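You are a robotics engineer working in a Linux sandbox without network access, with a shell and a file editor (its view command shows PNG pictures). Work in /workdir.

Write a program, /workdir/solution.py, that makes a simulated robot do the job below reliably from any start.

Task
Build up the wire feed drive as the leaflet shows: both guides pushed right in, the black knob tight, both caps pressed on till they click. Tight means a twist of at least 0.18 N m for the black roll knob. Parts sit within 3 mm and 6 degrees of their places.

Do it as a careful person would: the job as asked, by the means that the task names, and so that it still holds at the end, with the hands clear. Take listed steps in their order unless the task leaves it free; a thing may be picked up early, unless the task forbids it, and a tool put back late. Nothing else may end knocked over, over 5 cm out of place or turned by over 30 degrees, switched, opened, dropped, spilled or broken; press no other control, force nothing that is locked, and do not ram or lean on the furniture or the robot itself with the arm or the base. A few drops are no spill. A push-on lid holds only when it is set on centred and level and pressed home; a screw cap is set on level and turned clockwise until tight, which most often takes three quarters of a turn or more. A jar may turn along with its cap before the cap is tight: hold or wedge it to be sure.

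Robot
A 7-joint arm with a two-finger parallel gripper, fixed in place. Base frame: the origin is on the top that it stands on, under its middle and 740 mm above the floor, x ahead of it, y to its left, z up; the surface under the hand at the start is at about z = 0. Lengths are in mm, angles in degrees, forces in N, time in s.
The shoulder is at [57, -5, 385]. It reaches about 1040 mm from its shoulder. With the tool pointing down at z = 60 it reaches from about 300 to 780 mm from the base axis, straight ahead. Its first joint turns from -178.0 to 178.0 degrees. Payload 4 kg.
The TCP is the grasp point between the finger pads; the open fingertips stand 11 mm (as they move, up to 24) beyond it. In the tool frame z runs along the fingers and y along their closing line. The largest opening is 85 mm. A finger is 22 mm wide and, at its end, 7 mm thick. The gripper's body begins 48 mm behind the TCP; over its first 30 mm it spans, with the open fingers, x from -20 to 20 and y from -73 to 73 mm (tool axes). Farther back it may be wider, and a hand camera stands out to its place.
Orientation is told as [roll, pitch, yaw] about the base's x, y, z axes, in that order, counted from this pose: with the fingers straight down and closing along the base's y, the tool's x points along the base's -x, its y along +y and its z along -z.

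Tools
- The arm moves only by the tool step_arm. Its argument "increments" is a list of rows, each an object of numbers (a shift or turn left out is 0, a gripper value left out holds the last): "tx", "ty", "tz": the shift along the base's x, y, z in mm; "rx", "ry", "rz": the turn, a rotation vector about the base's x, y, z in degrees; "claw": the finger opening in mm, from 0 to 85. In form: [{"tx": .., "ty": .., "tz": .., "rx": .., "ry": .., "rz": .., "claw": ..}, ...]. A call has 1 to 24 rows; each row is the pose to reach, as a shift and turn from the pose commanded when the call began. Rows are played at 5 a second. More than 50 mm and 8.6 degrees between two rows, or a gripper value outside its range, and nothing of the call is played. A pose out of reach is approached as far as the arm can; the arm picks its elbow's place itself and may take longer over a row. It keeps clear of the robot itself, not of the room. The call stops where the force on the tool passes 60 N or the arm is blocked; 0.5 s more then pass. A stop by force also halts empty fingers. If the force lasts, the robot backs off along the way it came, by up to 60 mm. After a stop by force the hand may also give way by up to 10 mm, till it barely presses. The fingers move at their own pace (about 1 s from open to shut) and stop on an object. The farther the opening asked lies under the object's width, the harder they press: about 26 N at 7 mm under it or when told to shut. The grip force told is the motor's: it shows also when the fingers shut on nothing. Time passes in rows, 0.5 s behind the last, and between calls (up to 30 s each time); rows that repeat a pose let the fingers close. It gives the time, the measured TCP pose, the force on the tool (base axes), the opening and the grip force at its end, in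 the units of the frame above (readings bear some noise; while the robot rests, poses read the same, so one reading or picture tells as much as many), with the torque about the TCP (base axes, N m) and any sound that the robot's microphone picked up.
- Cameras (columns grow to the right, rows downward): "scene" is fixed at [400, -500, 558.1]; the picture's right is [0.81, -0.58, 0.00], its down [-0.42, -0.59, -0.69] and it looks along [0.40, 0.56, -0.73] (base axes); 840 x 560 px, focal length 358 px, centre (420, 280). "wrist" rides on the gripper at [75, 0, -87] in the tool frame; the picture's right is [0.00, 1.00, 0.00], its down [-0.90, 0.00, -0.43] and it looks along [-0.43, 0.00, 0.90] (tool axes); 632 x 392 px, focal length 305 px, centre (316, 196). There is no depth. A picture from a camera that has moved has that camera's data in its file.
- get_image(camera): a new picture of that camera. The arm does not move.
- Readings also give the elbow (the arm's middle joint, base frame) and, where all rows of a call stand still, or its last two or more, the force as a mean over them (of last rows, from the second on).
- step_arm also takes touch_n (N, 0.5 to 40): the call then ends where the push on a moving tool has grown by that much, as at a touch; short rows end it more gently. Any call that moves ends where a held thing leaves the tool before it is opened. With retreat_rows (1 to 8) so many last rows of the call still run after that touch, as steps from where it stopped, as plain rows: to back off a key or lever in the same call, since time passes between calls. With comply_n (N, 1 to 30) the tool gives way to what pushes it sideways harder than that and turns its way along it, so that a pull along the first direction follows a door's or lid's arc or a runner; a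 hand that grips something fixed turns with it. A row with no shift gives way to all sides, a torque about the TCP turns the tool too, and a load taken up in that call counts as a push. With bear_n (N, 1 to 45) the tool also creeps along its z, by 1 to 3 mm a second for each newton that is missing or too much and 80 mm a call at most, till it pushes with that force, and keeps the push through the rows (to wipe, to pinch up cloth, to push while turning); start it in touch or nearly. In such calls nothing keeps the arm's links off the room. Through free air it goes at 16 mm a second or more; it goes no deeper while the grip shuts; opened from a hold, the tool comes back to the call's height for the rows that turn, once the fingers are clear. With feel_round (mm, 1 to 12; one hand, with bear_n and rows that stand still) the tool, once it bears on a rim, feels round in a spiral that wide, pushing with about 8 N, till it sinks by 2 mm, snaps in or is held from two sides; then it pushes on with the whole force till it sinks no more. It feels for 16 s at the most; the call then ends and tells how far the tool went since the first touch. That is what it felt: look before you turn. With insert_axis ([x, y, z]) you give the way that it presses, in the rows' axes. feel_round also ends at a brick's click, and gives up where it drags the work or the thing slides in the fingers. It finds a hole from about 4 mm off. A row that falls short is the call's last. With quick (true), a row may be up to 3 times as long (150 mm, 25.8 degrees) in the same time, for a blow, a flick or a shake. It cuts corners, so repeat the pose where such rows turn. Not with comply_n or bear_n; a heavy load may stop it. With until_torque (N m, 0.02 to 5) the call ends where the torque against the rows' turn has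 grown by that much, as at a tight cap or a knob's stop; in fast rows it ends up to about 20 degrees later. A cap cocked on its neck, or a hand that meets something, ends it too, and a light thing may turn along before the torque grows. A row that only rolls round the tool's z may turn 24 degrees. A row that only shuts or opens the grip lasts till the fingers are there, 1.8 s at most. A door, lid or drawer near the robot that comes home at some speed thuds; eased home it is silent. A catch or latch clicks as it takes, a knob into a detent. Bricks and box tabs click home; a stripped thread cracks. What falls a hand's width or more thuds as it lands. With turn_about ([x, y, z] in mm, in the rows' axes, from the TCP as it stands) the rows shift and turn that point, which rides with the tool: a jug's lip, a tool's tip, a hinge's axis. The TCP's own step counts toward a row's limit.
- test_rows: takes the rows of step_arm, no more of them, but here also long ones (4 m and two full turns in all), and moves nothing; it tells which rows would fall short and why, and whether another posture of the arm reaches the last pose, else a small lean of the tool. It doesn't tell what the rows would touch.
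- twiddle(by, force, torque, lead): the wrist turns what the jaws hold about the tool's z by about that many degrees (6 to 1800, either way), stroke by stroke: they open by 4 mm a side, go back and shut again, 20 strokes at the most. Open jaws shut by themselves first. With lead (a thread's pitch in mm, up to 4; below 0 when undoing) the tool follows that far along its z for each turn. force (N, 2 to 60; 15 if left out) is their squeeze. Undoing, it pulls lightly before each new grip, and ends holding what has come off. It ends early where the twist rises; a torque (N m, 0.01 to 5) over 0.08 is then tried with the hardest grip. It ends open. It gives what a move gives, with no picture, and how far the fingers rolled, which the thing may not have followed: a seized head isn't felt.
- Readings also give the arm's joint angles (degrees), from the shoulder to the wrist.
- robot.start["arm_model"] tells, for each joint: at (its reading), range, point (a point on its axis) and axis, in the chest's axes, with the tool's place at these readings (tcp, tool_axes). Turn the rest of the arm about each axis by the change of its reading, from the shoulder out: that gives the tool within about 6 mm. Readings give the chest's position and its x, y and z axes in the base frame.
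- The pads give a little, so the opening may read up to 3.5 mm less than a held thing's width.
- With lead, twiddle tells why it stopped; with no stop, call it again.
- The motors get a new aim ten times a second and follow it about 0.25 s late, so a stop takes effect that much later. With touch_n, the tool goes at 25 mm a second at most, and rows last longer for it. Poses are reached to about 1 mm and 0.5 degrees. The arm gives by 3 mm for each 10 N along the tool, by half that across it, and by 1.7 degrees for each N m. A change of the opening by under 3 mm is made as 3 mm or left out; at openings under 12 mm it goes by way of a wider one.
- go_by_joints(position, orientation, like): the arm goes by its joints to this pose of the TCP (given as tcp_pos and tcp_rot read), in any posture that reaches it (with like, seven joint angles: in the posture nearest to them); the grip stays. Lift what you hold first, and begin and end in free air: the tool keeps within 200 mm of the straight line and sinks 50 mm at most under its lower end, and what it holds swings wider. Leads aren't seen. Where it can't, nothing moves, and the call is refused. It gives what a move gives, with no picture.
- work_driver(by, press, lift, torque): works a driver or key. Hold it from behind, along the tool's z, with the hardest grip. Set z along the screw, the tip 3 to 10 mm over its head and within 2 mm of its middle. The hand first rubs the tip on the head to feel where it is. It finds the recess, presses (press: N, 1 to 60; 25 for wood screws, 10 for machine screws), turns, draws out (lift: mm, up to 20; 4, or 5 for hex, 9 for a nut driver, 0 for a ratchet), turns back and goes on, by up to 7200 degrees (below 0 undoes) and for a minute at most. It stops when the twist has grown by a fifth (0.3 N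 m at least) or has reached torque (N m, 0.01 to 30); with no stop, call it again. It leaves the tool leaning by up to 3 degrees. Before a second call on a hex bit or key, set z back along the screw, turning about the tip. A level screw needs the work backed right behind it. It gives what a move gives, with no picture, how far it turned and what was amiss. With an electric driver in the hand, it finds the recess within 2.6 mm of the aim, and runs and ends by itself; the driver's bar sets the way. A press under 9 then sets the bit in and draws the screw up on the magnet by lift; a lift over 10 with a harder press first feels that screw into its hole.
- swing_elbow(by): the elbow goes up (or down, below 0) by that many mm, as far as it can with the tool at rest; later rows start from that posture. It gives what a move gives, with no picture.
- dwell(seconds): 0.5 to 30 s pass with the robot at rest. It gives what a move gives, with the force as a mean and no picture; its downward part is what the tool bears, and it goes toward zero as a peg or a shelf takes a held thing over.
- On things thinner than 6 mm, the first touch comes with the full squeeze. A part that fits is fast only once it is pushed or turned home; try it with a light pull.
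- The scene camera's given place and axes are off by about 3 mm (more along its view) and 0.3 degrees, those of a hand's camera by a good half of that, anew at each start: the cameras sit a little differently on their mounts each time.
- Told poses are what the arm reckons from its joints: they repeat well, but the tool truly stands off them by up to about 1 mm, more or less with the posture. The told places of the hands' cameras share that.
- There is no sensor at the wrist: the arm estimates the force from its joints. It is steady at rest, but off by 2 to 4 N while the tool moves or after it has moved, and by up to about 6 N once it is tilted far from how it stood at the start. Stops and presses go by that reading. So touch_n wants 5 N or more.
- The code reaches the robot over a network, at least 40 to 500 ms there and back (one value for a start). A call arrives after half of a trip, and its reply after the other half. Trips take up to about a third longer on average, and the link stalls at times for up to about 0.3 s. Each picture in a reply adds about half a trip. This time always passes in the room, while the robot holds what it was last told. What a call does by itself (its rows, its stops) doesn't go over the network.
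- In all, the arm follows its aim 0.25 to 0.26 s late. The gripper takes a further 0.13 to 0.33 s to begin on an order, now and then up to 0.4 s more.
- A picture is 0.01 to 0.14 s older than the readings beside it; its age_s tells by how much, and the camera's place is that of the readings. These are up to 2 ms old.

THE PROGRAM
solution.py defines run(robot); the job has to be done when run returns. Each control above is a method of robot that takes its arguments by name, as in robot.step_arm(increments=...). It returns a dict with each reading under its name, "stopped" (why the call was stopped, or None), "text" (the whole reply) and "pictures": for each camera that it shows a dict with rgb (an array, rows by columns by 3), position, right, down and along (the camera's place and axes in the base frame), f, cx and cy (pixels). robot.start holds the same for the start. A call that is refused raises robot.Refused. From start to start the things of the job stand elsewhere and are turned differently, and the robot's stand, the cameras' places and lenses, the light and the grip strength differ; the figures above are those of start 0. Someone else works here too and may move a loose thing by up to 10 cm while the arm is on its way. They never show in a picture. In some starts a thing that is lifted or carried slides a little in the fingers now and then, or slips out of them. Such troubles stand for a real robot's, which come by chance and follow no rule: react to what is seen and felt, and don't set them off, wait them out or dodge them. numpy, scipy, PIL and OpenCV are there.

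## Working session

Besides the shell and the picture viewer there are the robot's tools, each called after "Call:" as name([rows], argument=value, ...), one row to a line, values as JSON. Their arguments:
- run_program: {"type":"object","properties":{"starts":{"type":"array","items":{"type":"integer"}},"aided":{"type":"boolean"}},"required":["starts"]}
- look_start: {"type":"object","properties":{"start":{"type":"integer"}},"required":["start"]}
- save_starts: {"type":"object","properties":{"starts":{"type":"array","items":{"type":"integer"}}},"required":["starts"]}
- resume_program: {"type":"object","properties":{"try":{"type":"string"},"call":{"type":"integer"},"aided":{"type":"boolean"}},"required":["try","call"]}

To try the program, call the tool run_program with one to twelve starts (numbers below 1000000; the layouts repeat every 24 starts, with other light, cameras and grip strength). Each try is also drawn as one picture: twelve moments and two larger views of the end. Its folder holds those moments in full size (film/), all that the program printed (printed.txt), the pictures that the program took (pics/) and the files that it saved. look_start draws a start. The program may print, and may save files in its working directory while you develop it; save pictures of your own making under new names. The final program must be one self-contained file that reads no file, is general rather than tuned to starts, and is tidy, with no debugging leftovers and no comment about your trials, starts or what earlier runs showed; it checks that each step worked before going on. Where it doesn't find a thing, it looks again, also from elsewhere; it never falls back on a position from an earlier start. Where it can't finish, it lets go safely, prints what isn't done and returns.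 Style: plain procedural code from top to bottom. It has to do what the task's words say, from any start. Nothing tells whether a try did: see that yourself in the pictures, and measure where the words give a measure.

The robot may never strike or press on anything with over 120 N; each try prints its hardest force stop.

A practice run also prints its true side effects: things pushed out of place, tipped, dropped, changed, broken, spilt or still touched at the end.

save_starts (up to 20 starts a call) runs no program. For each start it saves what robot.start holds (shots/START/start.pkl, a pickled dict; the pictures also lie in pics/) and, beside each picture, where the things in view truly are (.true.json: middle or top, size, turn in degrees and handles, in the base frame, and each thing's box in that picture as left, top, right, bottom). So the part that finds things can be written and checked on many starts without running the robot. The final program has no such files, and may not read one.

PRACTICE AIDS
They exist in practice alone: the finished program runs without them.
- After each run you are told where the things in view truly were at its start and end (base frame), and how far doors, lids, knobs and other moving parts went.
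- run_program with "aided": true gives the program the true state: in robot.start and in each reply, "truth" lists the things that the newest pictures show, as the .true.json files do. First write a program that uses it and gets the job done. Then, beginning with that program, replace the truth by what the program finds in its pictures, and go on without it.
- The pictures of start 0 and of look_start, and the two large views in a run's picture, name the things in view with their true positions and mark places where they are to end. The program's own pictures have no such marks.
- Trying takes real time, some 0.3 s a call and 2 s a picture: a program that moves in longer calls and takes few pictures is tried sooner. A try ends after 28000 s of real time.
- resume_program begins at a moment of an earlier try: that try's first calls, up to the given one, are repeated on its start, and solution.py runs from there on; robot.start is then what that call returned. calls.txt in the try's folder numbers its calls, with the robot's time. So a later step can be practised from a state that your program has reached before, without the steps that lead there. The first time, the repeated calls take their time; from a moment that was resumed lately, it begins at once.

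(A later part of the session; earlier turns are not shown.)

```bash
cd /workdir && cat src/30_vision.py
```

```text
# ---------------------------------------------------------------- how the things look

def lathe(*profile, x=0.0, y=0.0):
    """Points of a body that is round about an upright axis; the profile lists radius and height."""
    turn = np.radians(np.arange(0, 360, 7.5))
    return np.vstack([np.c_[x + r * np.cos(turn), y + r * np.sin(turn), z + 0 * turn] for r, z in profile])


def rod(*profile, z=0.0):
    """The same about a level axis along x."""
    return lathe(*profile)[:, [2, 0, 1]] + [0, 0, z]


def slab(xs, ys, zs):
    return np.array(list(product(xs, ys, zs)), float)


def cap_look(colour, radius):
    return [(colour, lathe((radius, 0), (radius, 13), (radius - 2, 16))), (TOP, lathe((radius - 2, 16))),
            (UNDER, lathe((radius, 0)))]


def guide_look(colour):
    return [(colour, rod((6.5, -24), (7.5, -23), (7.5, -0.3))), (colour, rod((5, 0), (5, 28), (2.3, 35.7)))]


# Each colour is a stretch in the plane of log(red / green) and log(blue / green), counted from the mat's.
COLOURS = {
    "mat": ((-0.04, 0.04), (0.1, -0.16)), "yellow": ((0.22, -0.28), (0.55, -1.4)),
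    "plain": ((0.14, 0.32), (0.5, -0.2)), "blue": ((-0.1, 0.6), (-0.45, 0.9)), "red": ((0.68, 0.05), (1.5, -0.3)),
}
# A look is a list of convex shapes: bodies, each with its colour, and rims that show from one side.
RIMS = TOP, UNDER = "top", "under"
LABELS = [("blue", slab((-49, -31), (-7, 7), [89.7])), ("yellow", slab((31, 49), (-7, 7), [89.7]))]
LOOKS = {
    "drive roll": [("plain", lathe((19.9, 0.8), (19.9, 11.2))), (TOP, lathe((19.8, 11.4))),
                   (TOP, slab((-6.2, 6.2), (-6.2, 6.2), [12]))],
    "black knob": [("black", lathe((11, 7), (14.6, 10.5), (14.6, 23))), ("black", lathe((11, 0), (11, 7))),
                   (TOP, lathe((14.2, 24))), (UNDER, lathe((11, 0)))],
    "blue guide": guide_look("blue"),
    "brass guide": guide_look("yellow"),
    "pressure arm": [("plain", slab((0, 138), (-8, 8), (0, 10))), ("plain", lathe((11, 0), (11, 23))),
                     ("plain", np.r_[lathe((9, 0), (9, 10), x=55, y=-16.5), slab((35, 75), [-8], (0, 10))]),
                     ("plain", slab((116, 138), (-8, 8), (0, 39))),
                     (TOP, lathe((10.8, 23.3))), (TOP, lathe((5.2, 24))), (UNDER, lathe((5.2, 0)))],
    "red cap": cap_look("red", 11),
    "pressure roller": [("plain", lathe((14.9, 0.7), (14.9, 11.3))),
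                        *[(TOP, lathe(rim)) for rim in ((5.2, 11.3), (8, 12), (11.8, 12), (14.9, 11.4))]],
    "yellow cap": cap_look("yellow", 9),
    "tensioner": [("red", rod((9.9, 91.6), (9.9, 115), z=10)), ("plain", rod((7, 73.5), (7, 91), z=10)),
                  ("plain", rod((3, 9), (3, 74), z=10)), ("plain", lathe((9, 0), (9, 20))),
                  (TOP, lathe((9, 20))), (TOP, lathe((4.2, 20)))],
}
BORES = {"black knob": (3.2, 24), "red cap": (3.4, 16), "yellow cap": (3.4, 16)}  # the bore's radius, the part's height


# ---------------------------------------------------------------- pictures

def project(view, points):
    """The pixels at which a view shows these points."""
    rays = place(inv(view.mount @ job.correction), points)
    return rays[..., :2] / np.maximum(rays[..., 2:], 1) * view.focus + view.middle


def sample(image, pixels):
    """An image's values at a grid of pixels; zero outside it."""
    return cv2.remap(image, pixels.astype(np.float32), None, cv2.INTER_LINEAR)


def cover(view, shapes):
    """Which pixels of a view these convex shapes take up."""
    mask = np.zeros(view.hand.shape, np.uint8)
    for points in shapes:
        points = points[place(inv(view.mount), points)[:, 2] > 8]
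        if len(points):
            cv2.fillConvexPoly(mask, cv2.convexHull(np.rint(project(view, points) * 8).astype(np.int32)), 1, shift=3)
    return mask > 0


def camera_pose(picture):
    pose = shift(*picture["position"])
    pose[:3, :3] = Rotation.from_matrix(np.transpose([picture[axis] for axis in ("right", "down", "along")])).as_matrix()
    return pose


def study(picture, tool, opening):
    """A view: a wrist picture with its colours, its edges and what the hand hides in it."""
    rgb = picture["rgb"].astype(np.float32)
    view = SimpleNamespace(mount=job.offset @ camera_pose(picture), tool=tool, hand=np.zeros(rgb.shape[:2], bool),
                           focus=picture["f"], middle=np.array([picture["cx"], picture["cy"]]) - 0.5)
    half, tip = opening / 2, fingertip(opening)
    hand = [slab((-20, 20), (-75, 75), (-90, -52))]
    for side in (1, -1):
        hand.append(slab((-11.5, 11.5), (side * (half + 0.5), side * (half + 8)), (tip - 38, tip + 0.5)))
        hand.append(slab((-9, 9), (side * (half + 4), side * (half + 15)), (tip - 46, tip - 4)))
        hand.append(np.r_[slab((-15, 15), (side * half, side * (half + 29)), (tip - 70, tip - 44)),
                          slab((-12, 12), [side * 70], (-75, -50))])
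    view.hand = cover(view, [place(tool, points) for points in hand])

    tone = np.log(cv2.GaussianBlur(rgb, (0, 0), 0.8) + 10)
    hue = tone[..., [0, 2]] - tone[..., [1]]
    green = (hue[..., 0] < 0) & (hue[..., 1] < -0.12) & ~view.hand
    if green.mean() > 0.1:
        job.mat = np.median(tone[green], axis=0)
    tone -= job.mat
    gaps = []
    for start, end in np.array(list(COLOURS.values())):
        offset, way = tone[..., [0, 2]] - tone[..., [1]] - start, end - start
        gaps.append(norm(offset - np.clip(offset @ way / (way @ way), 0, 1)[..., None] * way, axis=2))
    gaps[0] += 0.5 * np.maximum(tone[..., 1] - 0.2, 0)  # shaded mat and pale yellow differ only in brightness
    gaps[1] += 0.3 * np.clip(-tone[..., 1], 0, 1)
    view.colours = {name: np.argmin(gaps, axis=0) == index for index, name in enumerate(COLOURS)}

    down, across = np.gradient(cv2.GaussianBlur(rgb, (0, 0), 0.7), axis=(0, 1)) / (cv2.GaussianBlur(rgb, (0, 0), 5) + 30)
    view.slopes = np.dstack([(across * across).mean(2), 2 * (across * down).mean(2), (down * down).mean(2)])
    rough = cv2.erode(view.slopes[..., 0] + view.slopes[..., 2], np.ones((2, 2))) > 0.04 ** 2
    view.colours["black"] = view.colours["plain"] & (tone[..., 1] < np.where(rough, -0.6, 0.2))
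    gleam = view.colours["plain"] & (tone[..., 1] > 0.25)  # brass shows white where it mirrors a lamp
    view.colours["yellow"] = ndimage.binary_dilation(view.colours["yellow"], iterations=5, mask=gleam)
    view.colours["yellow"] = ndimage.binary_closing(view.colours["yellow"], iterations=3)
    view.slopes[ndimage.binary_erosion(view.colours["mat"], iterations=2)] = 0  # edges within the mat are shadows
    return view


def look():
    """Takes a picture with the wrist camera."""
    return study(job.robot.get_image(camera="wrist")["pictures"]["wrist"], job.tool, job.opening)


def fixtures(view):
    """Which pixels of a view the hand and the fixed things take up."""
    shapes = [place(job.housing, skin(solid, 15)) for solid in HOUSING + CRADLES]
    return view.hand | cover(view, shapes + [skin(STAND[0], 30)])


# ---------------------------------------------------------------- fitting a look to pictures

def outline(view, shapes, pose):
    """Points on the edges that a look shows in a view, and the way across the edge at each."""
    hulls, eye = [], (inv(pose) @ view.mount)[2, 3]
    for colour, points in shapes:
        if colour in RIMS and (eye > points[0, 2]) != (colour == TOP):
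            continue
        pixels = project(view, place(pose, points))
        order = cv2.convexHull(pixels.astype(np.float32), returnPoints=False)[:, 0]
        order = np.r_[order, order[0]]
        sides = np.diff(pixels[order], axis=0)
        lengths = np.maximum(norm(sides, axis=1), 1e-6)
        hulls.append((colour, points[order], pixels[order], sides[:, ::-1] * [1, -1] / lengths[:, None], lengths))
    found = []
    for colour, points, _, normals, lengths in hulls:
        marks = np.r_[0, np.cumsum(lengths)]
        at = np.linspace(0, marks[-1], int(np.clip(marks[-1] / 2.5, 12, 400)), endpoint=False) + 0.1
        spots = np.transpose([np.interp(at, marks, axis) for axis in points.T])
        across = normals[np.minimum(np.searchsorted(marks, at), len(normals)) - 1]
        beside = project(view, place(pose, spots)) + 1.5 * across
        free = np.ones(len(at), bool)
        for other, _, corners, outward, _ in hulls:
            if colour not in RIMS and other not in RIMS:
                free &= ((beside[:, None] - corners[:-1]) * outward).sum(2).max(1) > 0
        found.append(np.c_[spots, across][free])
    return np.split(np.vstack(found), [3], axis=1)


def steepness(view, pixels, across):
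    """How fast the picture changes at these pixels, each row of them in its own direction."""
    weights = np.c_[across[:, 0] ** 2, across[:, 0] * across[:, 1], across[:, 1] ** 2]
    return np.sqrt(np.maximum(np.einsum("ijk,ik->ij", sample(view.slopes, pixels), weights), 0))


def support(steep):
    return steep ** 2 / (steep ** 2 + 0.05 ** 2)


def shown(hidden, pixels):
    return sample((~hidden).astype(np.float32), pixels[None])[0] > 0.99


def nearest_edges(view, pixels, across):
    """How far across the nearest clear edge is from each pixel, and how clear it is."""
    steps = np.linspace(-3, 3, 25)
    steep = steepness(view, pixels[:, None] + steps[:, None] * across[:, None], across)
    peaks = (steep[:, 1:-1] >= steep[:, :-2]) & (steep[:, 1:-1] > steep[:, 2:])
    best = 1 + np.argmax(peaks * steep[:, 1:-1] * np.exp(-steps[1:-1] ** 2 / 5), axis=1)
    near = np.abs(steps - steps[best, None]) < 1.1
    top = steep[np.arange(len(best)), best]
    mass = near * np.maximum(steep - 0.7 * top[:, None], 0) + 1e-9 * near
    return (mass * steps).sum(1) / mass.sum(1), support(top) * peaks.any(1)


def colour_shares(views, masks, shapes, pose):
    """The share of a look's area that has the look's colours, and the share of its border that hasn't."""
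    inner, outer = [], []
    for view, hidden in zip(views, masks):
        bodies = [(view.colours[colour], cover(view, [place(pose, points)])) for colour, points in shapes if colour not in RIMS]
        inner += [coloured[inside & ~hidden] for coloured, inside in bodies]
        coloured, inside = np.any(bodies, axis=0)
        near, far = (cv2.dilate(inside.astype(np.uint8), np.ones((size, size))) > 0 for size in (5, 11))
        outer.append(~coloured[far & ~near & ~hidden])
    return [sum(map(np.sum, tests)) / max(sum(map(len, tests)), 1) for tests in (inner, outer)]


def fit(views, shapes, pose, leeway, frame=None, on_table=False):
    """Shifts and turns a pose, within the leeway along and about the frame's axes, to suit the views.

    Tells the pose, the share of its edges that are in sight, and how well edges and colours agree.
    """
    if frame is None:
        frame = shift(*place(pose, np.vstack([points for _, points in shapes]).mean(0))) @ spin(z=heading(pose))
    axes = np.diag(np.array(leeway, float))[np.nonzero(leeway)]
    masks = [fixtures(view) if on_table else view.hand for view in views]

    def moved(amounts):
        change = amounts @ axes
        return frame @ shift(*change[:3]) @ spin(*change[3:]) @ inv(frame) @ pose

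    def edges(amounts):
        for view, hidden in zip(views, masks):
            spots, across = outline(view, shapes, moved(amounts))
            pixels = project(view, place(moved(amounts), spots))
            rates = [(project(view, place(moved(amounts + step), spots)) - pixels) * 10 for step in np.eye(len(axes)) / 10]
            yield view, pixels, across, np.stack(rates, axis=2), shown(hidden, pixels)

    amounts = np.zeros(len(axes))
    draws = np.random.default_rng(0).uniform(-1, 1, (3000, len(axes)))
    for width in (1, 0.25):
        total = 0
        for view, pixels, across, rates, seen in edges(amounts):
            if seen.any():
                tried = pixels[seen, None] + np.einsum("ijk,lk->ilj", rates[seen], draws * width)
                total = total + support(steepness(view, tried, across[seen]) / 1.5).sum(0)
        amounts = amounts + width * draws[np.argmax(total * (1 - 0.04 * (draws ** 2).sum(1) * width))]
    for slack in (1.5, 1.0, 0.6, 0.5, 0.5):
        rows = [(*nearest_edges(view, pixels, across), np.einsum("ijk,ij->ik", rates, across), seen)
                for view, pixels, across, rates, seen in edges(amounts)]
        gap, clear, rate, seen = (np.concatenate(column) for column in zip(*rows))
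        weight = seen * clear / (1 + (gap / slack) ** 2)
        amounts = amounts + np.linalg.solve(rate.T * weight @ rate + np.eye(len(axes)), rate.T * weight @ gap - amounts)
    colour, apart = colour_shares(views, masks, shapes, moved(amounts))
    return SimpleNamespace(pose=moved(amounts), seen=seen.mean(), colour=colour, apart=apart,
                           edges=(seen * clear * np.exp(-gap ** 4 / 2)).sum() / max(seen.sum(), 1))


def candidates(view, shapes, rest, turns, area, hidden, ground, spread=45):
    """The likeliest poses for a look, by its colours and the ground's around them, or by its edges if there is no ground.

    The area is a frame with ranges in x and y; rest is how the thing lies when not shifted or turned.
    Poses at one place differ in their turn by the spread or more.  Each comes after its score.
    """
    frame, xs, ys = area
    cell = 2.0 if ground else 1.25
    rest = shift(*-place(rest, shapes[0][1].mean(0))[:2]) @ rest
    bodies = [(colour, place(rest, points)) for colour, points in shapes if colour not in RIMS]
    reach = int(max(norm(points[:, :2], axis=1).max() for _, points in bodies) / cell) + 6
    patches = {colour: np.zeros((2 * reach + 1,) * 2, np.uint8) for colour in dict(bodies)}
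    for colour, points in bodies:
        corners = np.rint((points[:, :2] / cell + reach) * 8).astype(np.int32)
        cv2.fillConvexPoly(patches[colour], cv2.convexHull(corners), 1, shift=3)
    if ground:
        outside = cv2.distanceTransform((sum(patches.values()) == 0).astype(np.uint8), cv2.DIST_L2, 5)
        patches[ground] = (outside > 0.9) & (outside < 3.6)

    ticks = [np.arange(low - reach * cell, high + reach * cell, cell) for low, high in (xs, ys)]
    grid = np.stack(np.meshgrid(*ticks, [bodies[0][1][:, 2].mean()]), axis=-1)[:, :, 0]
    pixels = project(view, place(frame, grid))
    seen = sample((~hidden).astype(np.float32), pixels)
    maps = {colour: sample((view.colours[colour] & ~hidden).astype(np.float32), pixels) for colour in patches}
    likely = (cv2.blur(maps[bodies[0][0]], (5, 5)) > 0.3) & (cv2.blur(maps.get(ground, seen), (25, 25)) > 0.03)
    cells = np.flatnonzero(np.pad(likely[reach:-reach, reach:-reach], reach))
    places, scores, found = grid.reshape(-1, 3)[cells, :2], np.ones((len(turns), len(cells))), []
    for colour, patch in patches.items():
        spots = np.random.default_rng(0).permutation(np.argwhere(patch)[:, [1, 0, 0]] - reach)[:80]
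        for score, turn in zip(scores, turns):
            probes = cells[:, None] + np.rint(place(spin(z=turn), spots)).astype(int) @ [1, seen.shape[1], 0]
            known = 0.1 + 0.9 * seen.take(probes).mean(1)
            score *= maps[colour].take(probes).mean(1) / np.maximum(known, 0.35 if colour == ground else 0.7)
    for score, turn in zip(scores, turns if len(cells) and not ground else []):
        pose = frame @ shift(*places.mean(0)) @ spin(z=turn) @ rest
        spots, across = (each[::1 + len(each) // 70] for each in outline(view, shapes, pose))
        pixels = project(view, place(pose, spots)[:, None] + (places - places.mean(0)) @ frame[:3, :2].T)
        score *= support(steepness(view, pixels, across)).mean(0)
    while len(found) < 270 / spread and scores.max(initial=0) > 0.2:
        turn, index = np.unravel_index(np.argmax(scores), scores.shape)
        found.append((scores.max(), frame @ shift(*places[index]) @ spin(z=turns[turn]) @ rest))
        scores[np.ix_(np.abs(wrap(np.array(turns) - turns[turn])) < spread, norm(places - places[index], axis=1) < 20)] = 0
    return found


def calibrate(views):
    """Finds the housing's pose and the camera's true place on the hand from views of the labels."""
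    centres = np.array([points.mean(0) for _, points in LABELS])
    fits = [fit([view], LABELS, job.housing, (7, 7, 4, 0, 0, 4)) for view in views]
    sights = [(view, project(view, place(found.pose, centres))) for view, found in zip(views, fits)
              if found.seen > 0.8 and found.edges > 0.7]
    if len(sights) < 3:
        return False
    rough = job.housing

    def misses(amounts):
        job.correction = shift(*amounts[:3]) @ spin(*amounts[3:6])
        job.housing = rough @ shift(*amounts[6:8]) @ spin(z=amounts[8])
        gaps = [project(view, place(job.housing, centres)) - pixels for view, pixels in sights]
        return np.r_[np.ravel(gaps) / 0.25, amounts[:3] / 1.5, amounts[3:6] / 0.17]

    return np.abs(misses(least_squares(misses, np.zeros(9)).x)).max() < 6


def align_frames(views):
    """Removes the fixed shift between the camera's told places and the tool's, from views at several turns."""
    rates = np.vstack([np.c_[view.tool[:3, :3], np.eye(3, 2)] for view in views])
    gaps = np.concatenate([view.mount[:3, 3] - view.tool[:3, 3] for view in views])
    job.camera[:3, 3], stray = np.split(np.linalg.lstsq(rates, gaps, rcond=None)[0], [3])
    job.offset = shift(*-stray)
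    job.housing = job.offset @ job.housing
```

```bash
cd /workdir && cat src/40_plan.py src/50_find.py
```

```text
# ---------------------------------------------------------------- choosing views and grips

ANY_TURN = range(0, 360, 15)
# How far the hand may lean, each with how far it is then shifted so that its lowest corner is near the handle.
LEANS = [(side * tilt, side * aside) for side in (1, -1)
         for tilt, aside in ((0, 6), (10, -4), (15, 0), (15, 8), (22, 0), (27, 8), (38, 8), (47, 8))]
HOVER = 55  # how far back from a grip the hand waits and looks
# Where a part can be taken: x, y, the height of the fingertips, the width there, and the hand's turns.
# The first is the one it is fitted by; the others only serve to bring it to a better place.
HANDLES = {
    "drive roll": [(0, 0, 1.5, 40, ANY_TURN)],
    "black knob": [(0, 0, 10, 30, ANY_TURN)],
    "blue guide": [(-14, 0, tip, 15, (180, 0)) for tip in (-8, -5.8)],
    "brass guide": [(-14, 0, tip, 15, (180, 0)) for tip in (-8, -5.8)],
    "pressure arm": [(0, 0, 12, 22, ANY_TURN), (94, 0, 1.5, 16, (0, 180))],
    "red cap": [(0, 0, 2, 22, ANY_TURN)],
    "pressure roller": [(0, 0, 3, 30, ANY_TURN)],
    "yellow cap": [(0, 0, 2, 18, ANY_TURN)],
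    "tensioner": [(30, 0, 5, 6, (0, 180)), (0, 0, 3, 18, ANY_TURN), (0, 0, 14.5, 18, ANY_TURN),
                  (103, 0, 4, 20, (0, 180))],
}
# Where a part can be taken as it lies: x and z of its middle there, and its width when upright and when on its side.
WAISTS = {
    "blue guide": [(-14, 0, 15, 15), (14, 0, 10, 10)], "brass guide": [(-14, 0, 15, 15), (14, 0, 10, 10)],
    "tensioner": [(30, 10, 6, 6), (58, 10, 6, 6), (103, 10, 20, 20)], "pressure arm": [(94, 5, 16, 10), (25, 5, 16, 10)],
    "drive roll": [(0, 6, 40, 12)], "pressure roller": [(0, 6, 30, 12)], "black knob": [(0, 12, 30, 24)],
    "red cap": [(0, 8, 22, 16)], "yellow cap": [(0, 8, 18, 16)],
}
# Where a tipped part is taken to turn it over: x, the heights between which it is that wide, and the hand's turns.
PIVOTS = {
    "drive roll": (0, 0, 12, 40, ANY_TURN), "pressure roller": (0, 0, 12, 30, ANY_TURN),
    "red cap": (0, 0, 13, 22, ANY_TURN), "yellow cap": (0, 0, 13, 18, ANY_TURN), "black knob": (0, 11, 23, 30, ANY_TURN),
    "pressure arm": (127, 14, 39, 22, (90, 270)), "tensioner": (0, 0, 20, 18, (90, 270)),
}
# The hand's turns at which there is room for it at each seat, and the turn after which a part looks the same.
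SEAT_TURNS = {
    "drive roll": ((0, 180, 15, 165, 345, 195, 30, 150, 330, 210), 90),
    "black knob": ((90, 0, 180), 15),
    "blue guide": ((180, 0), 360),
    "brass guide": ((180, 0), 360),
    "pressure arm": ((90, 75, 105), 360),
    "red cap": ((90, 75, 105), 15),
    "pressure roller": ((90,), 15),
    "yellow cap": ((90, 75, 105), 15),
    "tensioner": ((0,), 360),
}


def hand_clearance(pose, opening, without=None):
    """How free the hand is in this pose; all but the fingers has to keep 4 mm farther off."""
    points = place(pose, hand_points(opening))
    fingers = hand_points(opening)[:, 2] > fingertip(opening) - 40
    return min(clearance(points[fingers], without), clearance(points[~fingers], without) - 4)


def headroom(pose, opening):
    """How far the fingers are over the mat; the rest of the hand has to keep 11 mm higher."""
    points = hand_points(opening)
    return (points @ pose[2, :3] + pose[2, 3] - 11 * (points[:, 2] < fingertip(opening) - 40)).min()


def spares(name, grip):
    """Whether the hand meets the part with its pads alone."""
    return distance(place(grip.pose, hand_points(grip.width)), SOLIDS[name]).min() > -getattr(grip, "overlap", 0.3)


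def view_pose(target, reach, turn, lean):
    """A tool pose from which the camera sees a point, as nearly with this turn and lean as can be; or None."""
    across = spin(z=bearing(target))[:3, 1]
    leans = sorted((0, 12, -15, 25, -30, 38, 50), key=lambda each: abs(abs(each) - lean))
    for tilt, extra in product(leans, (0, 180, 90, -90, 45, -45, 135, -135)):
        camera = shift(*target) @ spin(*-tilt * across) @ spin(z=heading(job.housing) + turn + extra) @ DOWN
        pose = camera @ shift(z=-reach) @ inv(job.camera)
        points = place(pose, hand_points(round(job.opening))[::3])
        if min(clearance(points, job.held), points[:, 2].min()) > 30 and posture(pose) is not None:
            return pose
    return None


def plain_grips(name, part):
    """The ways to take a part from above.

    A grip's tier counts the times that the part has to be set down and taken again; rest is how it then lies.
    """
    turns, symmetry = SEAT_TURNS[name]
    for index, (x, y, tip, width, choices) in enumerate(HANDLES[name]):
        usual = 3.5 if name == "pressure roller" else 0  # this keeps the pads clear of the guides
        for turn, (tilt, aside) in product(choices, [(0, usual)] + LEANS):
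            fits = (index == 0 or name in RACK) and tilt == 0 and slant(part) < 1
            fits = fits and any(wrap(turn - each, symmetry) == 0 for each in turns)
            fits = fits and (aside == usual or name in ("drive roll", "black knob", "red cap"))
            rise = (11 * np.sign(tilt) - aside) * np.sin(np.radians(tilt))
            pose = shift(x, y, tip + rise) @ spin(z=turn) @ spin(y=-tilt) @ shift(aside, 0, fingertip(width)) @ DOWN
            yield SimpleNamespace(pose=pose, turn=turn, width=width, tier=int(not fits), rest=laid(name, spin(z=90 - turn)),
                                  cost=index / 2 + 1.5 * (tilt == 0 and aside != usual) + 1.5 * (name in RACK and turn == 0))


def makeshift_grips(name, part):
    """The ways to take a part across its length, however it lies, only to bring it into the open."""
    quarters = round(slant(part) / 90)
    leans = [(0, 0), (10, 0), (-10, 0), (17, 0), (-17, 0), (0, 20), (0, -20), (0, 35), (0, -35)]
    for (x, z, *widths), turn, (roll, tilt), depth in product(WAISTS[name], (0, 180), leans, (5, 2)):
        width = widths[quarters % 2]
        pose = (shift(*place(part, [x, 0, z])) @ spin(z=heading(part)) @ spin(x=roll) @ spin(z=turn) @ spin(y=tilt)
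                @ shift(z=fingertip(width) - depth) @ DOWN)
        rest = laid(name, spin(z=90 - turn - heading(part)) @ shift(*-part[:3, 3]) @ part)
        yield SimpleNamespace(pose=inv(part) @ pose, turn=turn, width=width, tier=1 + quarters, rest=rest,
                              cost=6 / depth, overlap=3 * abs(roll) / 17 + 0.3)


def righting_grips(name, part):
    """The ways to take a tipped part so that a turn about the closing line brings it nearer to upright."""
    x, low, high, width, turns = PIVOTS[name]
    spine = np.linspace((x, 0, low), (x, 0, high), high - low + 1)
    for turn, tilt, side in product(turns, (35, 45, 55, 70, 90, 110, 125, 135, 145, 165), (1, -1)):
        middle = shift(*spine.mean(0)) @ spin(z=turn) @ spin(y=side * tilt)
        if slant(part @ middle) > 58:
            continue
        rests = [(1 + abs(tumble) // 90, laid(name, spin(x=tumble) @ spin(z=90 - turn))) for tumble in (0, 90, -90, 180)]
        found = []
        for aside, depth in product((0, 4, -4, 8, -8), (8, 5, 2, -1, -4, -7)):
            pose = middle @ shift(aside, 0, fingertip(width) - depth) @ DOWN
            across, _, along = place(inv(pose), spine).T
            hold = ((np.abs(across) < 10) & (along < fingertip(width) - 1)).sum()
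            if hold >= 4 and headroom(part @ pose, width) > 0.8:
                found += [SimpleNamespace(pose=pose, turn=turn, width=width, tier=tier, rest=rest, cost=6 / hold)
                          for tier, rest in rests if headroom(rest @ pose, width) > -2.5][:1]
        found.sort(key=lambda grip: (grip.tier, grip.cost))
        yield from islice((grip for grip in found if spares(name, grip)), 1)


def choose_grip(name, part, tiers=4):
    """The best way to take a part that has this pose, or None."""
    grips = [*plain_grips(name, part), *makeshift_grips(name, part)]
    if slant(part) > 25 and name in PIVOTS:
        grips += righting_grips(name, part)
    grips = [grip for grip in grips if grip.tier < tiers and headroom(part @ grip.pose, grip.width) > 0.8]
    for grip in grips:
        grip.cost += 3.5 * grip.tier ** 2 + slant(part @ grip.pose @ DOWN) / 30
        grip.cost += 4 * sum(norm((part @ grip.pose - failed)[:3, 3]) < 4 for failed in job.failed_grips)
    best, enough, wrist = None, 6.0, job.reply["joint angles"][6]
    for grip in sorted(grips, key=lambda each: each.cost):
        if best and best.worth > enough - grip.cost:
            break
        if not spares(name, grip):
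            continue
        pose = part @ grip.pose
        for gap in (7, 3.5):
            grip.opening = round(grip.width + 2 * gap)
            grip.room = min(hand_clearance(pose @ shift(z=-back), grip.opening, name) for back in (0, 25, HOVER))
            if grip.room > 3.5:
                break
        grip.worth = min(grip.room, gap, enough) - grip.cost - 2 * max(0, 1.5 - grip.room)
        joints = posture(pose @ shift(z=-HOVER), pose) if best is None or grip.worth > best.worth else None
        if joints is not None:
            grip.worth -= (abs(joints[6] - wrist) + 3 * abs(joints[2]) + 5 * max(0, 12 - abs(joints[5]))) / 600
            if best is None or grip.worth > best.worth:
                best = grip
    return best


def on_mat(points):
    """Whether the survey showed bare mat at these places."""
    bare = [sample((view.colours["mat"] & ~view.hand).astype(np.float32), project(view, points * [1, 1, 0])[None])[0]
            for view in job.survey]
    return (np.max(bare, axis=0) > 0.5).mean() > 0.95


def free_spot(name):
    """A pose on the mat at which the held part can be left and then be taken with a better grip."""
    here = place(inv(job.housing) @ job.tool, job.in_hand[:3, 3])
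    facing = heading(inv(job.housing) @ job.tool @ spin(z=-90))
    spots = sorted(product(range(-220, 221, 40), range(-120, -270, -35)),
                   key=lambda spot: norm(here[:2] - spot) + 0.8 * norm(np.add(spot, [0, 130])))
    margin = np.vstack([place(job.grip.rest, part_points(name)[::4]) + [x, y, 0] for x, y in product((-15, 15), repeat=2)])
    for room, spot, turn in product((25, 10), spots, (0, 30, -30, 60, -60, 90, -90, 135, -135, 180)):
        frame = job.housing @ shift(*spot) @ spin(z=facing + turn)
        frame[2, 3] = 0
        tool = frame @ job.grip.rest @ inv(job.in_hand)
        if (clearance(place(frame, margin), name) > room and on_mat(place(frame, margin))
                and hand_clearance(tool, round(job.opening) + 14, name) > 6
                and posture(shift(z=30) @ tool, tool, tool @ shift(z=-HOVER)) is not None):
            grip = choose_grip(name, frame @ job.grip.rest, tiers=max(job.grip.tier, 1))
            if grip and grip.room > 3:
                return frame @ job.grip.rest
    raise RuntimeError("there is no free spot to set it down")


# ---------------------------------------------------------------- finding things

TABLE = (-400, 330), (-340, 170)  # where parts can lie, in the housing's frame
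SHELVES = [(4, (175, 235), (-62, 22)), (62, (-82, 92), (-52, 50))]  # the rack's base and the housing's plate
SURVEY = [(-130, 40), (130, 40), (130, -130), (-170, -130), (-170, -280), (130, -280),
          (270, -40), (0, -160), (-310, -200), (-300, 50), (0, 70), (240, 110)]
# A place that two looks fit goes to the earlier, more telling one.
RANKING = ["tensioner", "pressure arm", "blue guide", "brass guide", "drive roll", "pressure roller",
           "red cap", "yellow cap", "black knob"]


def sweep_for_housing():
    """Looks over the table from high up until the housing's two labels show."""
    move(shift(z=max(0, 345 - job.tool[2, 3])) @ job.tool)
    first = bearing(job.tool[:3, 3])
    move(shift(*FIRST_AXIS, 345) @ spin(z=first) @ shift(430) @ spin(z=-first) @ DOWN)
    for radius, angles in ((430, (-45, -10, 25, 60)), (520, (-62, -28, 8, 42, 77))):
        for angle in sorted(angles, key=lambda each: abs(each - first)):
            side = 90 if job.reply["joint angles"][6] < 0 else 270
            travel(shift(*FIRST_AXIS, 345) @ spin(z=angle) @ shift(radius) @ spin(z=side) @ DOWN)
            view = look()
            area = np.eye(4), (-200, 900), (-800, 800)
            for score, pose in candidates(view, LABELS, np.eye(4), range(0, 360, 5), area, view.hand, "plain"):
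                found = fit([view], LABELS, pose, (6, 6, 0, 0, 0, 5))
                if score > 0.5 and convincing(found, 0.9):
                    return found.pose
    raise RuntimeError("the housing is nowhere to be seen")


def find_housing():
    job.housing = sweep_for_housing()
    job.leaflets = [job.housing @ shift(x, y) @ spin(x=-27) for x, y in ((535, 90), (-130, 55), (130, 55))]
    views = []
    for turns in ((180, 270, 0, 90), (135, 225, 315, 45)):
        poses = [job.housing @ shift(z=height) @ spin(z=turn) @ DOWN @ shift(-30)
                 for turn, height in zip(turns, (190, 190, 150, 150))]
        poses = sorted((pose for pose in poses if posture(pose) is not None), key=lambda pose: posture(pose)[6],
                       reverse=job.reply["joint angles"][6] > 0)
        for pose in poses:
            travel(pose)
            views.append(look())
        if calibrate(views):
            return align_frames(views)
    raise RuntimeError("the housing's labels can't be measured")


def find_leaflet():
    """Places the leaflet by the line along which it hides the mat; without one, the wide guess stays."""
    xs, ys = np.arange(-400, 325, 4.0), np.arange(40, 160, 2.0)
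    masks = [(view, fixtures(view)) for view in job.survey]
    best = 25, None
    for turn in range(-12, 13):
        frame = job.housing @ spin(z=turn)
        grid = place(frame, np.stack(np.meshgrid(xs, ys, [0]), axis=-1)[:, :, 0])
        votes = 0
        for view, hidden in masks:
            mat, other = (sample((mask & ~hidden).astype(np.float32), project(view, grid))
                          for mask in (view.colours["mat"], ~view.colours["mat"]))
            votes = votes + mat[:-2] * (other[2:] - mat[2:])
        totals = cv2.boxFilter(np.clip(votes, -1, 1), -1, (105, 1), normalize=False, borderType=cv2.BORDER_CONSTANT)
        row, column = np.unravel_index(np.argmax(totals), totals.shape)
        if totals.max() > best[0]:
            best = totals.max(), frame @ shift(xs[column], ys[row + 1] - 2) @ spin(x=-27)
    if best[1] is not None:
        job.leaflets[1:] = [best[1]]


def convincing(found, seen, edges=0.55):
    return found.seen > seen and found.edges > edges and found.colour > 0.5


def merit(found):
    return (found.edges + found.apart) / 2 * found.colour * min(found.seen + 0.3, 1)


def is_round(name, pose):
    """Whether a part that lies like this looks the same however it is turned on the mat."""
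    return SEAT_TURNS[name][1] < 360 and abs(pose[2, 2]) > 0.9


def turns_of(name, rest):
    return [0] if is_round(name, rest) else range(0, 360, 6)


def right_way_round(views, name, pose):
    """A round part's pose, turned end for end if its bore shows where it shouldn't or doesn't where it should."""
    radius, height = BORES[name]
    twin, votes = pose @ shift(z=height) @ spin(x=180), 0
    for view, (end, sign) in product(views, ((pose, 1), (twin, -1))):
        eye = place(inv(end), view.mount[:3, 3])
        if -eye[2] > 0.25 * norm(eye):
            spots, across = outline(view, [(UNDER, lathe((radius, 0)))], end)
            pixels = project(view, place(end, spots))
            gap, clear = nearest_edges(view, pixels, across)
            votes += sign * np.mean((clear * (np.abs(gap) < 1.6) - 0.17) * shown(view.hand, pixels))
    return twin if votes < 0 else pose


def examine(views, name, pose, span):
    """Fits a part that lies about at this pose."""
    square = name == "drive roll" and is_round(name, pose)
    leeway = span, span, 0, 0, 0, 8 * (square or not is_round(name, pose))
    on_table = place(pose, part_points(name))[:, 2].min() < 3
    found = max((fit(views, LOOKS[name], pose @ spin(z=turn), leeway, on_table=on_table)
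                 for turn in (range(-45, 45, 15) if square else [0])), key=merit)
    if name in BORES and name in job.lost and (name != "black knob" or is_round(name, pose)):
        found.pose = right_way_round(views, name, found.pose)
    return found


def sightings(views, name, rests, near=None):
    """Where the views show something like this part lying in one of these ways, near a point or anywhere."""
    area = (job.housing, *TABLE) if near is None else (shift(*near[:2]), (-70, 70), (-70, 70))
    spread, least = (45, 0.42) if near is None else (15, 0.37)
    poses, hidden = [job.housing @ RACK[name]] if name in RACK else [], fixtures(views[0])
    for rest in rests:
        rough = candidates(views[0], LOOKS[name], laid(name, rest), turns_of(name, rest), area, hidden, "mat", spread)
        poses += [pose for score, pose in rough if score > 0.6 * rough[0][0]]
    fits = [examine(views, name, pose, 8) for pose in poses]
    return [found for found in fits if found.seen > 0.5 and found.edges > 0.25 and merit(found) > least]


def middle_of(name, pose):
    return place(pose, LOOKS[name][0][1].mean(0))


def in_the_open(name, pose):
    return clearance(place(pose, part_points(name))) > -4


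def unclaimed(name, fits):
    """The fits of a part that no other part accounts for, the best first."""
    return [found for found in sorted(fits, key=merit, reverse=True)
            if all(distance(place(inv(pose), [middle_of(name, found.pose) * [1, 1, 0.5]]), SOLIDS[other])[0] > 3
                   for other, pose in job.parts.items())]


def look_at(target, reach, turn=180, lean=0):
    """A view of a point, or None if the camera can't be brought there."""
    for _ in range(3):
        pose = view_pose(target, reach, turn, lean)
        if pose is None:
            break
        try:
            travel(pose)
            return look()
        except RuntimeError as trouble:
            print(f"On the way to a view: {trouble}")
    return None


def survey():
    """Looks the table over until the leaflet and all the parts are found."""
    seen = {name: [] for name in RANKING}
    for count, spot in enumerate(SURVEY):
        view = look_at(place(job.housing, [*spot, 0]), 330)
        if view is None:
            continue
        job.survey.append(view)
        job.parts, sure = {}, 0
        for name, fits in seen.items():
            if name == "black knob" or not any(each.seen > 0.95 and each.edges > 0.72 for each in fits):
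                fits += sightings([view], name, [np.eye(4)])
            for found in unclaimed(name, fits)[:1]:
                job.parts[name] = found.pose
                sure += convincing(found, 0.7)
        if count >= 3 and sure == len(SEATS):
            break
    find_leaflet()


def close_views(target):
    return [view for view in (look_at(target, 210, lean=lean) for lean in (0, 30)) if view]


def found_on_mat(name, rests, spots):
    """Looks at these spots and then closer at whatever might be the part; yields poses, each after the trust in it."""
    for spot in spots:
        view = look_at(*spot)
        fits = unclaimed(name, sightings([view], name, rests)) if view else []
        for target in [middle_of(name, found.pose) for found in fits if in_the_open(name, found.pose)][:2]:
            fits = unclaimed(name, sightings(close_views(target) or [view], name, rests, target))
            yield from [(merit(found), found.pose) for found in fits if in_the_open(name, found.pose)][:1]


def found_on_shelves(name, rests):
    """The same on the rack and on the housing's plate, where only its edges give a part away."""
    for height, xs, ys in SHELVES:
        area, fits = (job.housing @ shift(z=height), xs, ys), []
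        views = close_views(place(area[0], [np.mean(xs), np.mean(ys), 0]))
        for view, rest in product(views, rests):
            rough = candidates(view, LOOKS[name], laid(name, rest), turns_of(name, rest), area, view.hand, None)
            fits += [examine(views, name, pose, 4) for _, pose in rough if in_the_open(name, pose)]
        yield from sorted(((found.edges * found.colour - 0.2, found.pose) for found in fits if convincing(found, 0.6, 0.45)),
                          key=lambda each: -each[0])


def search(name):
    """Finds a part that isn't where it was: first around that place, then on the fixed things, then anywhere.

    A place is trusted less for each time that the hand has come away from it empty.
    """
    set_claw(85)
    rests, misses, best = [np.eye(4)] + TIPPED.get(name, []), job.lost.get(name, []), (0, None)
    near = [(miss * [1, 1, 0], reach, turn) for miss in misses[-1:] for reach, turn in ((270, 180), (310, 0))]
    far = [(place(job.housing, [*spot, 0]), 330) for spot in SURVEY]
    for trust, pose in chain(found_on_mat(name, rests, near), found_on_shelves(name, rests), found_on_mat(name, rests, far)):
        trust *= 0.75 ** sum(norm(miss - pose[:3, 3]) < 6 for miss in misses)
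        if trust > best[0]:
            best = trust, pose
        if trust > 0.48:
            break
    if best[1] is None:
        raise RuntimeError("it is nowhere to be seen")
    return best[1]
```

```bash
cd /workdir && cat src/60_job.py
```

```text
# ---------------------------------------------------------------- taking a part

def step_back():
    """Draws the hand up and away from whatever is near it."""
    if job.tool[2, 3] < 150:
        move(job.aim @ shift(z=-HOVER))


def lose(name):
    job.lost.setdefault(name, []).append(job.parts.pop(name)[:3, 3])


def take(name):
    """Picks a part up from where it was last seen; False if it has to be planned anew."""
    part = job.parts[name]
    grip = choose_grip(name, part)
    if grip is None or grip.room < -4.5:
        lose(name)
        raise RuntimeError("the fingers can't get at it")
    pose = part @ grip.pose
    set_claw(grip.opening)
    travel(pose @ shift(z=-HOVER), pose)
    found = examine([look()], name, part, 7)
    if found.seen < 0.3:
        view = look_at(middle_of(name, part), 220)
        found = examine([view], name, part, 7) if view else found
        travel(pose @ shift(z=-HOVER), pose)
    if found.seen < 0.25 or found.edges < (0.3 if name in job.lost else 0.5) or merit(found) < 0.3:
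        lose(name)
        return False
    job.parts[name], pose = found.pose, found.pose @ grip.pose
    if norm(turn_between(part, found.pose)) > 12 or hand_clearance(pose, grip.opening, name) < min(grip.room, 2) - 1:
        return False
    move(pose @ shift(z=-35))
    move(pose, step=4, touch_n=8)
    miss = place(inv(job.tool), pose[:3, 3])
    if miss[2] < 2.5:
        set_claw(0)
    if miss[2] >= 2.5 or abs(job.opening - grip.width) > 2.5:
        job.failed_grips.append(pose)
        set_claw(grip.opening)
        step_back()
        lose(name)
        return False
    job.held, job.grip, job.in_hand = name, grip, shift(miss[0], 0, miss[2]) @ inv(grip.pose)
    del job.parts[name]
    move(shift(z=35) @ job.aim, step=12)
    return True


def let_go(pose, gap):
    """Opens the fingers by a gap on each side; the part then has this pose."""
    name, job.held = job.held, None
    job.parts[name] = pose
    set_claw(job.opening + 2 * gap)
    step_back()


def set_down():
    """Leaves the held part at a free spot of the mat."""
    spot = free_spot(job.held)
    pose = spot @ inv(job.in_hand)
    travel(shift(z=30) @ pose, pose)
    move(shift(z=-5) @ pose, step=3, touch_n=6)
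    let_go(spot, 7)


def fetch(name):
    """Ends with the part in the hand, held as its seat needs it."""
    for _ in range(9):
        if name not in job.parts:
            job.parts[name] = search(name)
        if take(name):
            if job.grip.tier == 0:
                return
            set_down()
    raise RuntimeError("no grip on it suits its seat")


# ---------------------------------------------------------------- fitting a part

LEAD_IN = {"drive roll": 24, "black knob": 12, "pressure arm": 33, "red cap": 9, "pressure roller": 22,
           "yellow cap": 9, "tensioner": 19}  # the height over its seat at which a part meets its pin
STANDS_PROUD = {"black knob": 7.5, "red cap": 4.5, "yellow cap": 4.5}  # until it is screwed or pressed home
ROLLS = {"blue guide": (0, 10, 18), "brass guide": (0,)}  # leaning about the far guide's axis gains reach
ON_AXLE = ("pressure roller", "yellow cap")
HEAD, CAP = 24, 16  # the length of a guide's head and the height of a cap


def seat_of(name):
    if name in ON_AXLE:
        return job.housing @ SEATS["pressure arm"] @ spin(z=job.arm_turn) @ inv(SEATS["pressure arm"]) @ SEATS[name]
    return job.housing @ SEATS[name]


def take_bearings(view):
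    """Refines the housing's pose, and the turn of its arm, as they show from where the hand now is."""
    found = fit([view], LABELS, job.housing, (1.5, 1.5, 1, 0, 0, 0))
    if convincing(found, 0.45):
        job.housing = found.pose
    if "pressure arm" in job.placed:
        seat = seat_of("pressure arm")
        found = fit([view], LOOKS["pressure arm"], seat @ spin(z=job.arm_turn), (0, 0, 0, 0, 0, 6), frame=seat)
        if found.seen > 0.4 and found.edges > 0.35:
            job.arm_turn = heading(inv(seat) @ found.pose)


def check_grip(view):
    """Measures whether the held part has turned in the fingers or slid down between them."""
    name, tool = job.held, view.mount @ inv(job.camera)
    frame = tool @ shift(*job.in_hand[:3, 3])
    turn = {"pressure arm": 3, "drive roll": 8}.get(name, 0)
    found = fit([view], LOOKS[name], tool @ job.in_hand, (4, 0.6, 0, 0, 0, turn), frame)
    sunk = 0
    if found.edges < (0.35 if name == "black knob" else 0.45) or abs(place(inv(frame), found.pose[:3, 3])[0]) > 1.3:
        least = max(0.9 * found.edges, 0.5)
        found = fit([view], LOOKS[name], tool @ shift(z=4) @ job.in_hand, (0.4, 0.6, 6, 0, 0, turn), frame)
        sunk = place(inv(frame), found.pose[:3, 3])[2]
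        if found.edges < least or sunk < 0:
            raise RuntimeError("it has shifted in the fingers")
    job.in_hand = shift(z=sunk) @ job.in_hand @ spin(z=heading(inv(tool @ job.in_hand) @ found.pose))
    view.hand |= cover(view, [place(tool @ job.in_hand, skin(solid, 4) * 1.05) for solid in SOLIDS[name]])


def reachable(frame, stances, tool, offset):
    """The first stance in a frame at which the arm can hold this tool pose, and also wait at an offset from it."""
    for stance in stances:
        if posture(frame @ offset @ stance @ tool, frame @ stance @ tool) is not None:
            return stance
    raise RuntimeError("its seat is out of reach")


def bring(name, offset):
    """Carries the held part to an offset from its seat, looks, and gives the tool's pose at the seat."""
    turns, symmetry = SEAT_TURNS[name]
    stances = [spin(x=roll) @ spin(z=turn - job.grip.turn) for roll, turn in product(ROLLS.get(name, [0]), turns)
               if wrap(turn - job.grip.turn, symmetry) == 0]
    stance = reachable(seat_of(name), stances, inv(job.in_hand), offset)
    travel(*(seat_of(name) @ each @ stance @ inv(job.in_hand) for each in (offset, np.eye(4))))
    view = look()
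    check_grip(view)
    take_bearings(view)
    return seat_of(name) @ stance @ inv(job.in_hand)


def put_on_pin(name):
    """Lowers the held part onto its pin and lets go of it once it is down."""
    lead_in, enough = LEAD_IN[name], STANDS_PROUD.get(name, 1.2)
    for attempt in range(3):
        pose = bring(name, shift(z=max(lead_in + 14, 38)))
        move(shift(z=lead_in + 10) @ pose)
        move(shift(z=lead_in + 2.5) @ pose, step=2.5, touch_n=8)
        aside = shift(*0.6 * (pose[:2, 3] - job.tool[:2, 3]))
        move(aside @ shift(z=-2) @ pose, step=2.5, touch_n=8)
        if job.tool[2, 3] - pose[2, 3] > enough and attempt:
            move(job.aim, bear_n=11, feel_round=2.5, rest=2)
        if job.tool[2, 3] - pose[2, 3] < enough and norm(job.tool[:2, 3] - pose[:2, 3]) < 3:
            return let_go(seat_of(name), 2.5)
        move(shift(z=pose[2, 3] + lead_in + 10 - job.tool[2, 3]) @ job.aim, step=4)
    raise RuntimeError("it won't go onto its pin")


def put_in_bore(name):
    """Slides the held guide into its bore as far as the grip allows and lets go of it."""
    for _ in range(2):
        pose = bring(name, shift(-42, 0, 35))
        way = seat_of(name)[:3, 0]
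        move(shift(*-42 * way) @ shift(z=12) @ pose)
        move(shift(*-42 * way) @ pose, step=3, touch_n=8)
        aside = 0.6 * (pose[:3, 3] - 42 * way - job.tool[:3, 3])
        move(shift(*aside - 24 * way) @ pose, step=2.5, touch_n=7)
        left = (pose[:3, 3] - job.tool[:3, 3]) @ way
        if left < 33.5 and left - press(way, 24, left) < 20:
            return let_go(seat_of(name), 2)
        move(shift(*-45 * way) @ pose, step=5)
    raise RuntimeError("it won't go into its bore")


def sighted(name, view):
    """Fits a part that should be at its seat; tells how far it stands proud, or None if it doesn't show."""
    seat = seat_of(name) @ spin(z=job.arm_turn * (name == "pressure arm"))
    if name in RACK:
        found, axis = fit([view], LOOKS[name], seat @ shift(-10), (14, 0.7, 0, 0, 0, 0)), [-1, 0, 0]
    else:
        leeway = 0.5, 0.5, 7, 0, 0, 0 if SEAT_TURNS[name][1] == 15 else 4
        found, axis = fit([view], LOOKS[name], seat @ shift(z=4), leeway, frame=seat), [0, 0, 1]
    edges, colour = (0.3, 0.65) if name in RACK else (0.34, 0.75) if name == "black knob" else (0.55, 0.75)
    if found.seen > 0.3 and found.edges > edges and found.colour > colour:
        return place(inv(seat), found.pose[:3, 3]) @ axis
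    return None


def inspect(name):
    """Looks a part over at its seat, if need be from several sides, and tells how far it stands proud."""
    for lean in (None, 25, 0):
        view = look() if lean is None else look_at(seat_of(name)[:3, 3], 180, lean=lean)
        if view:
            take_bearings(view)
            proud = sighted(name, view)
            if proud is not None:
                return proud
    job.placed.remove(name)
    lose(name)
    raise RuntimeError("it isn't at its seat")


def approach(frame, turns, tip, opening, offset, rolls=(0,)):
    """Brings the empty hand to an offset from the pose that has its fingertips at a point of a frame; gives that pose."""
    tool = shift(z=fingertip(opening)) @ DOWN
    stances = [spin(x=roll) @ shift(*tip) @ spin(z=turn) for roll, turn in product(rolls, turns)]
    pose = reachable(frame, stances, tool, offset) @ tool
    set_claw(opening)
    travel(frame @ offset @ pose, frame @ pose)
    return frame @ pose


def push_guide(name, proud):
    """Pushes a guide right in with the shut fingers against its head."""
    way, behind = seat_of(name)[:3, 0], max(proud, 0) + 7
    pose = approach(seat_of(name), (180, 0), (-HEAD - 11, 0, -5), 0, shift(-behind, 0, 40), ROLLS[name])
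    move(shift(*-behind * way) @ pose, step=5, touch_n=8)
    move(shift(*2 * way) @ pose, step=2.5, touch_n=6)
    for force in (24, 45):
        left = (pose[:3, 3] - job.tool[:3, 3]) @ way
        left -= press(way, force, left + 2.5)
        if left < 0.8:
            break
    move(shift(*-5 * way) @ job.aim)
    step_back()
    if left > 1.5:
        raise RuntimeError("it won't go right in")


def press_cap(name, proud):
    """Presses on a cap with the shut fingers till it clicks."""
    pose = approach(seat_of(name), (90, 270, 0, 180), (0, 0, CAP), 0, shift(z=proud + 12))
    move(shift(z=-2) @ pose, step=2.5, touch_n=6)
    press(np.array([0, 0, -1.0]), 52, job.tool[2, 3] - pose[2, 3] + 2.5)
    step_back()
    if not job.clicked:
        raise RuntimeError("it didn't click")


def tighten_knob():
    """Turns the knob clockwise until it has twice withstood a twist well above the one asked for."""
    firm = 0
    for _ in range(8):
        pose = approach(seat_of("black knob"), (90, 0, 180), (0, 0, 13.5), 40, shift(z=35))
        move(pose, step=3, touch_n=8)
        reply = note(job.robot.twiddle(by=1800, torque=0.4, lead=1.0))
        job.aim = job.tool
        step_back()
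        if "nothing" in str(reply["stopped"]):
            raise RuntimeError("the fingers didn't close on it")
        stalled = abs(reply["fingers rolled"]) < 80 * reply["strokes"]
        firm += stalled or "twist" in str(reply["stopped"]) or "too hard" in str(reply["stopped"])
        if firm == 2:
            return
    raise RuntimeError("it doesn't get tight")


def straighten_arm():
    """Closes the fingers on the arm's fork where that belongs, which swings the arm into line."""
    for _ in range(3):
        if -0.8 < job.arm_turn < 0.45:
            return
        opening = min(28 + 4.5 * abs(job.arm_turn), 60)
        pose = approach(seat_of("pressure arm") @ spin(z=-0.15), (180, 0), (127, 0, 31), opening, shift(z=45))
        move(pose, step=4, touch_n=8)
        set_claw(0)
        set_claw(opening)
        step_back()
        take_bearings(look())


def mount(name):
    """One step of the leaflet: the part is fetched, put in its place, made fast and looked over."""
    if job.held:
        step_back()
        set_down()
        lose(name)
    if name not in job.placed:
        if "pressure arm" in job.placed and name != "red cap":
            straighten_arm()
        fetch(name)
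        job.clicked = False
        if name in RACK:
            put_in_bore(name)
        else:
            put_on_pin(name)
        job.placed.append(name)
    proud = inspect(name)
    if name in RACK:
        push_guide(name, proud)
    elif name == "black knob":
        tighten_knob()
    elif name in STANDS_PROUD:
        press_cap(name, proud)
    if name in RACK or name in STANDS_PROUD:
        proud = inspect(name)
    if proud > 3.5:
        raise RuntimeError("it stands proud of its seat")


def clear_hand():
    """Puts down whatever is still held and lifts the open hand clear."""
    try:
        if job.held:
            set_down()
    except RuntimeError:
        if job.held:
            move(shift(z=-job.tool[2, 3]) @ job.aim, step=10, touch_n=6)
            let_go(job.tool @ job.in_hand, 7)
    move(shift(z=max(240 - job.tool[2, 3], 0)) @ job.aim)
    set_claw(85)


def carry_out(title, step, *arguments):
    """Does one step of the job, beginning it anew after a mishap; tells whether it is done."""
    patience = 6
    while patience > 0:
        try:
            step(*arguments)
            return True
        except (RuntimeError, job.robot.Refused) as trouble:
            print(f"{title}: {trouble}")
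            patience -= 0.4 if "slipped" in str(trouble) else 1
    return False


def run(robot):
    job.robot, job.arm_model, job.chest = robot, robot.start["arm_model"], robot.start["chest position"]
    job.housing, job.leaflets, job.survey, job.parts, job.placed = None, [], [], {}, []
    job.lost, job.failed_grips, job.refusals = {}, [], []
    job.held, job.clicked, job.arm_turn = None, False, 0.0
    job.offset, job.correction, job.mat = np.eye(4), np.eye(4), np.array([4.8, 4.97, 4.65])
    note(robot.start)
    job.aim = job.tool
    job.camera = inv(job.tool) @ camera_pose(robot.start["pictures"]["wrist"])
    left = list(SEATS)
    if carry_out("housing", find_housing) and carry_out("survey", survey):
        for name in SEATS:
            if carry_out(name, mount, name):
                left.remove(name)
            elif name not in job.placed:
                break
    carry_out("hand", clear_hand)
    print(f"Not done: {', '.join(left)}." if left else "The wire feed drive is built up.")
```

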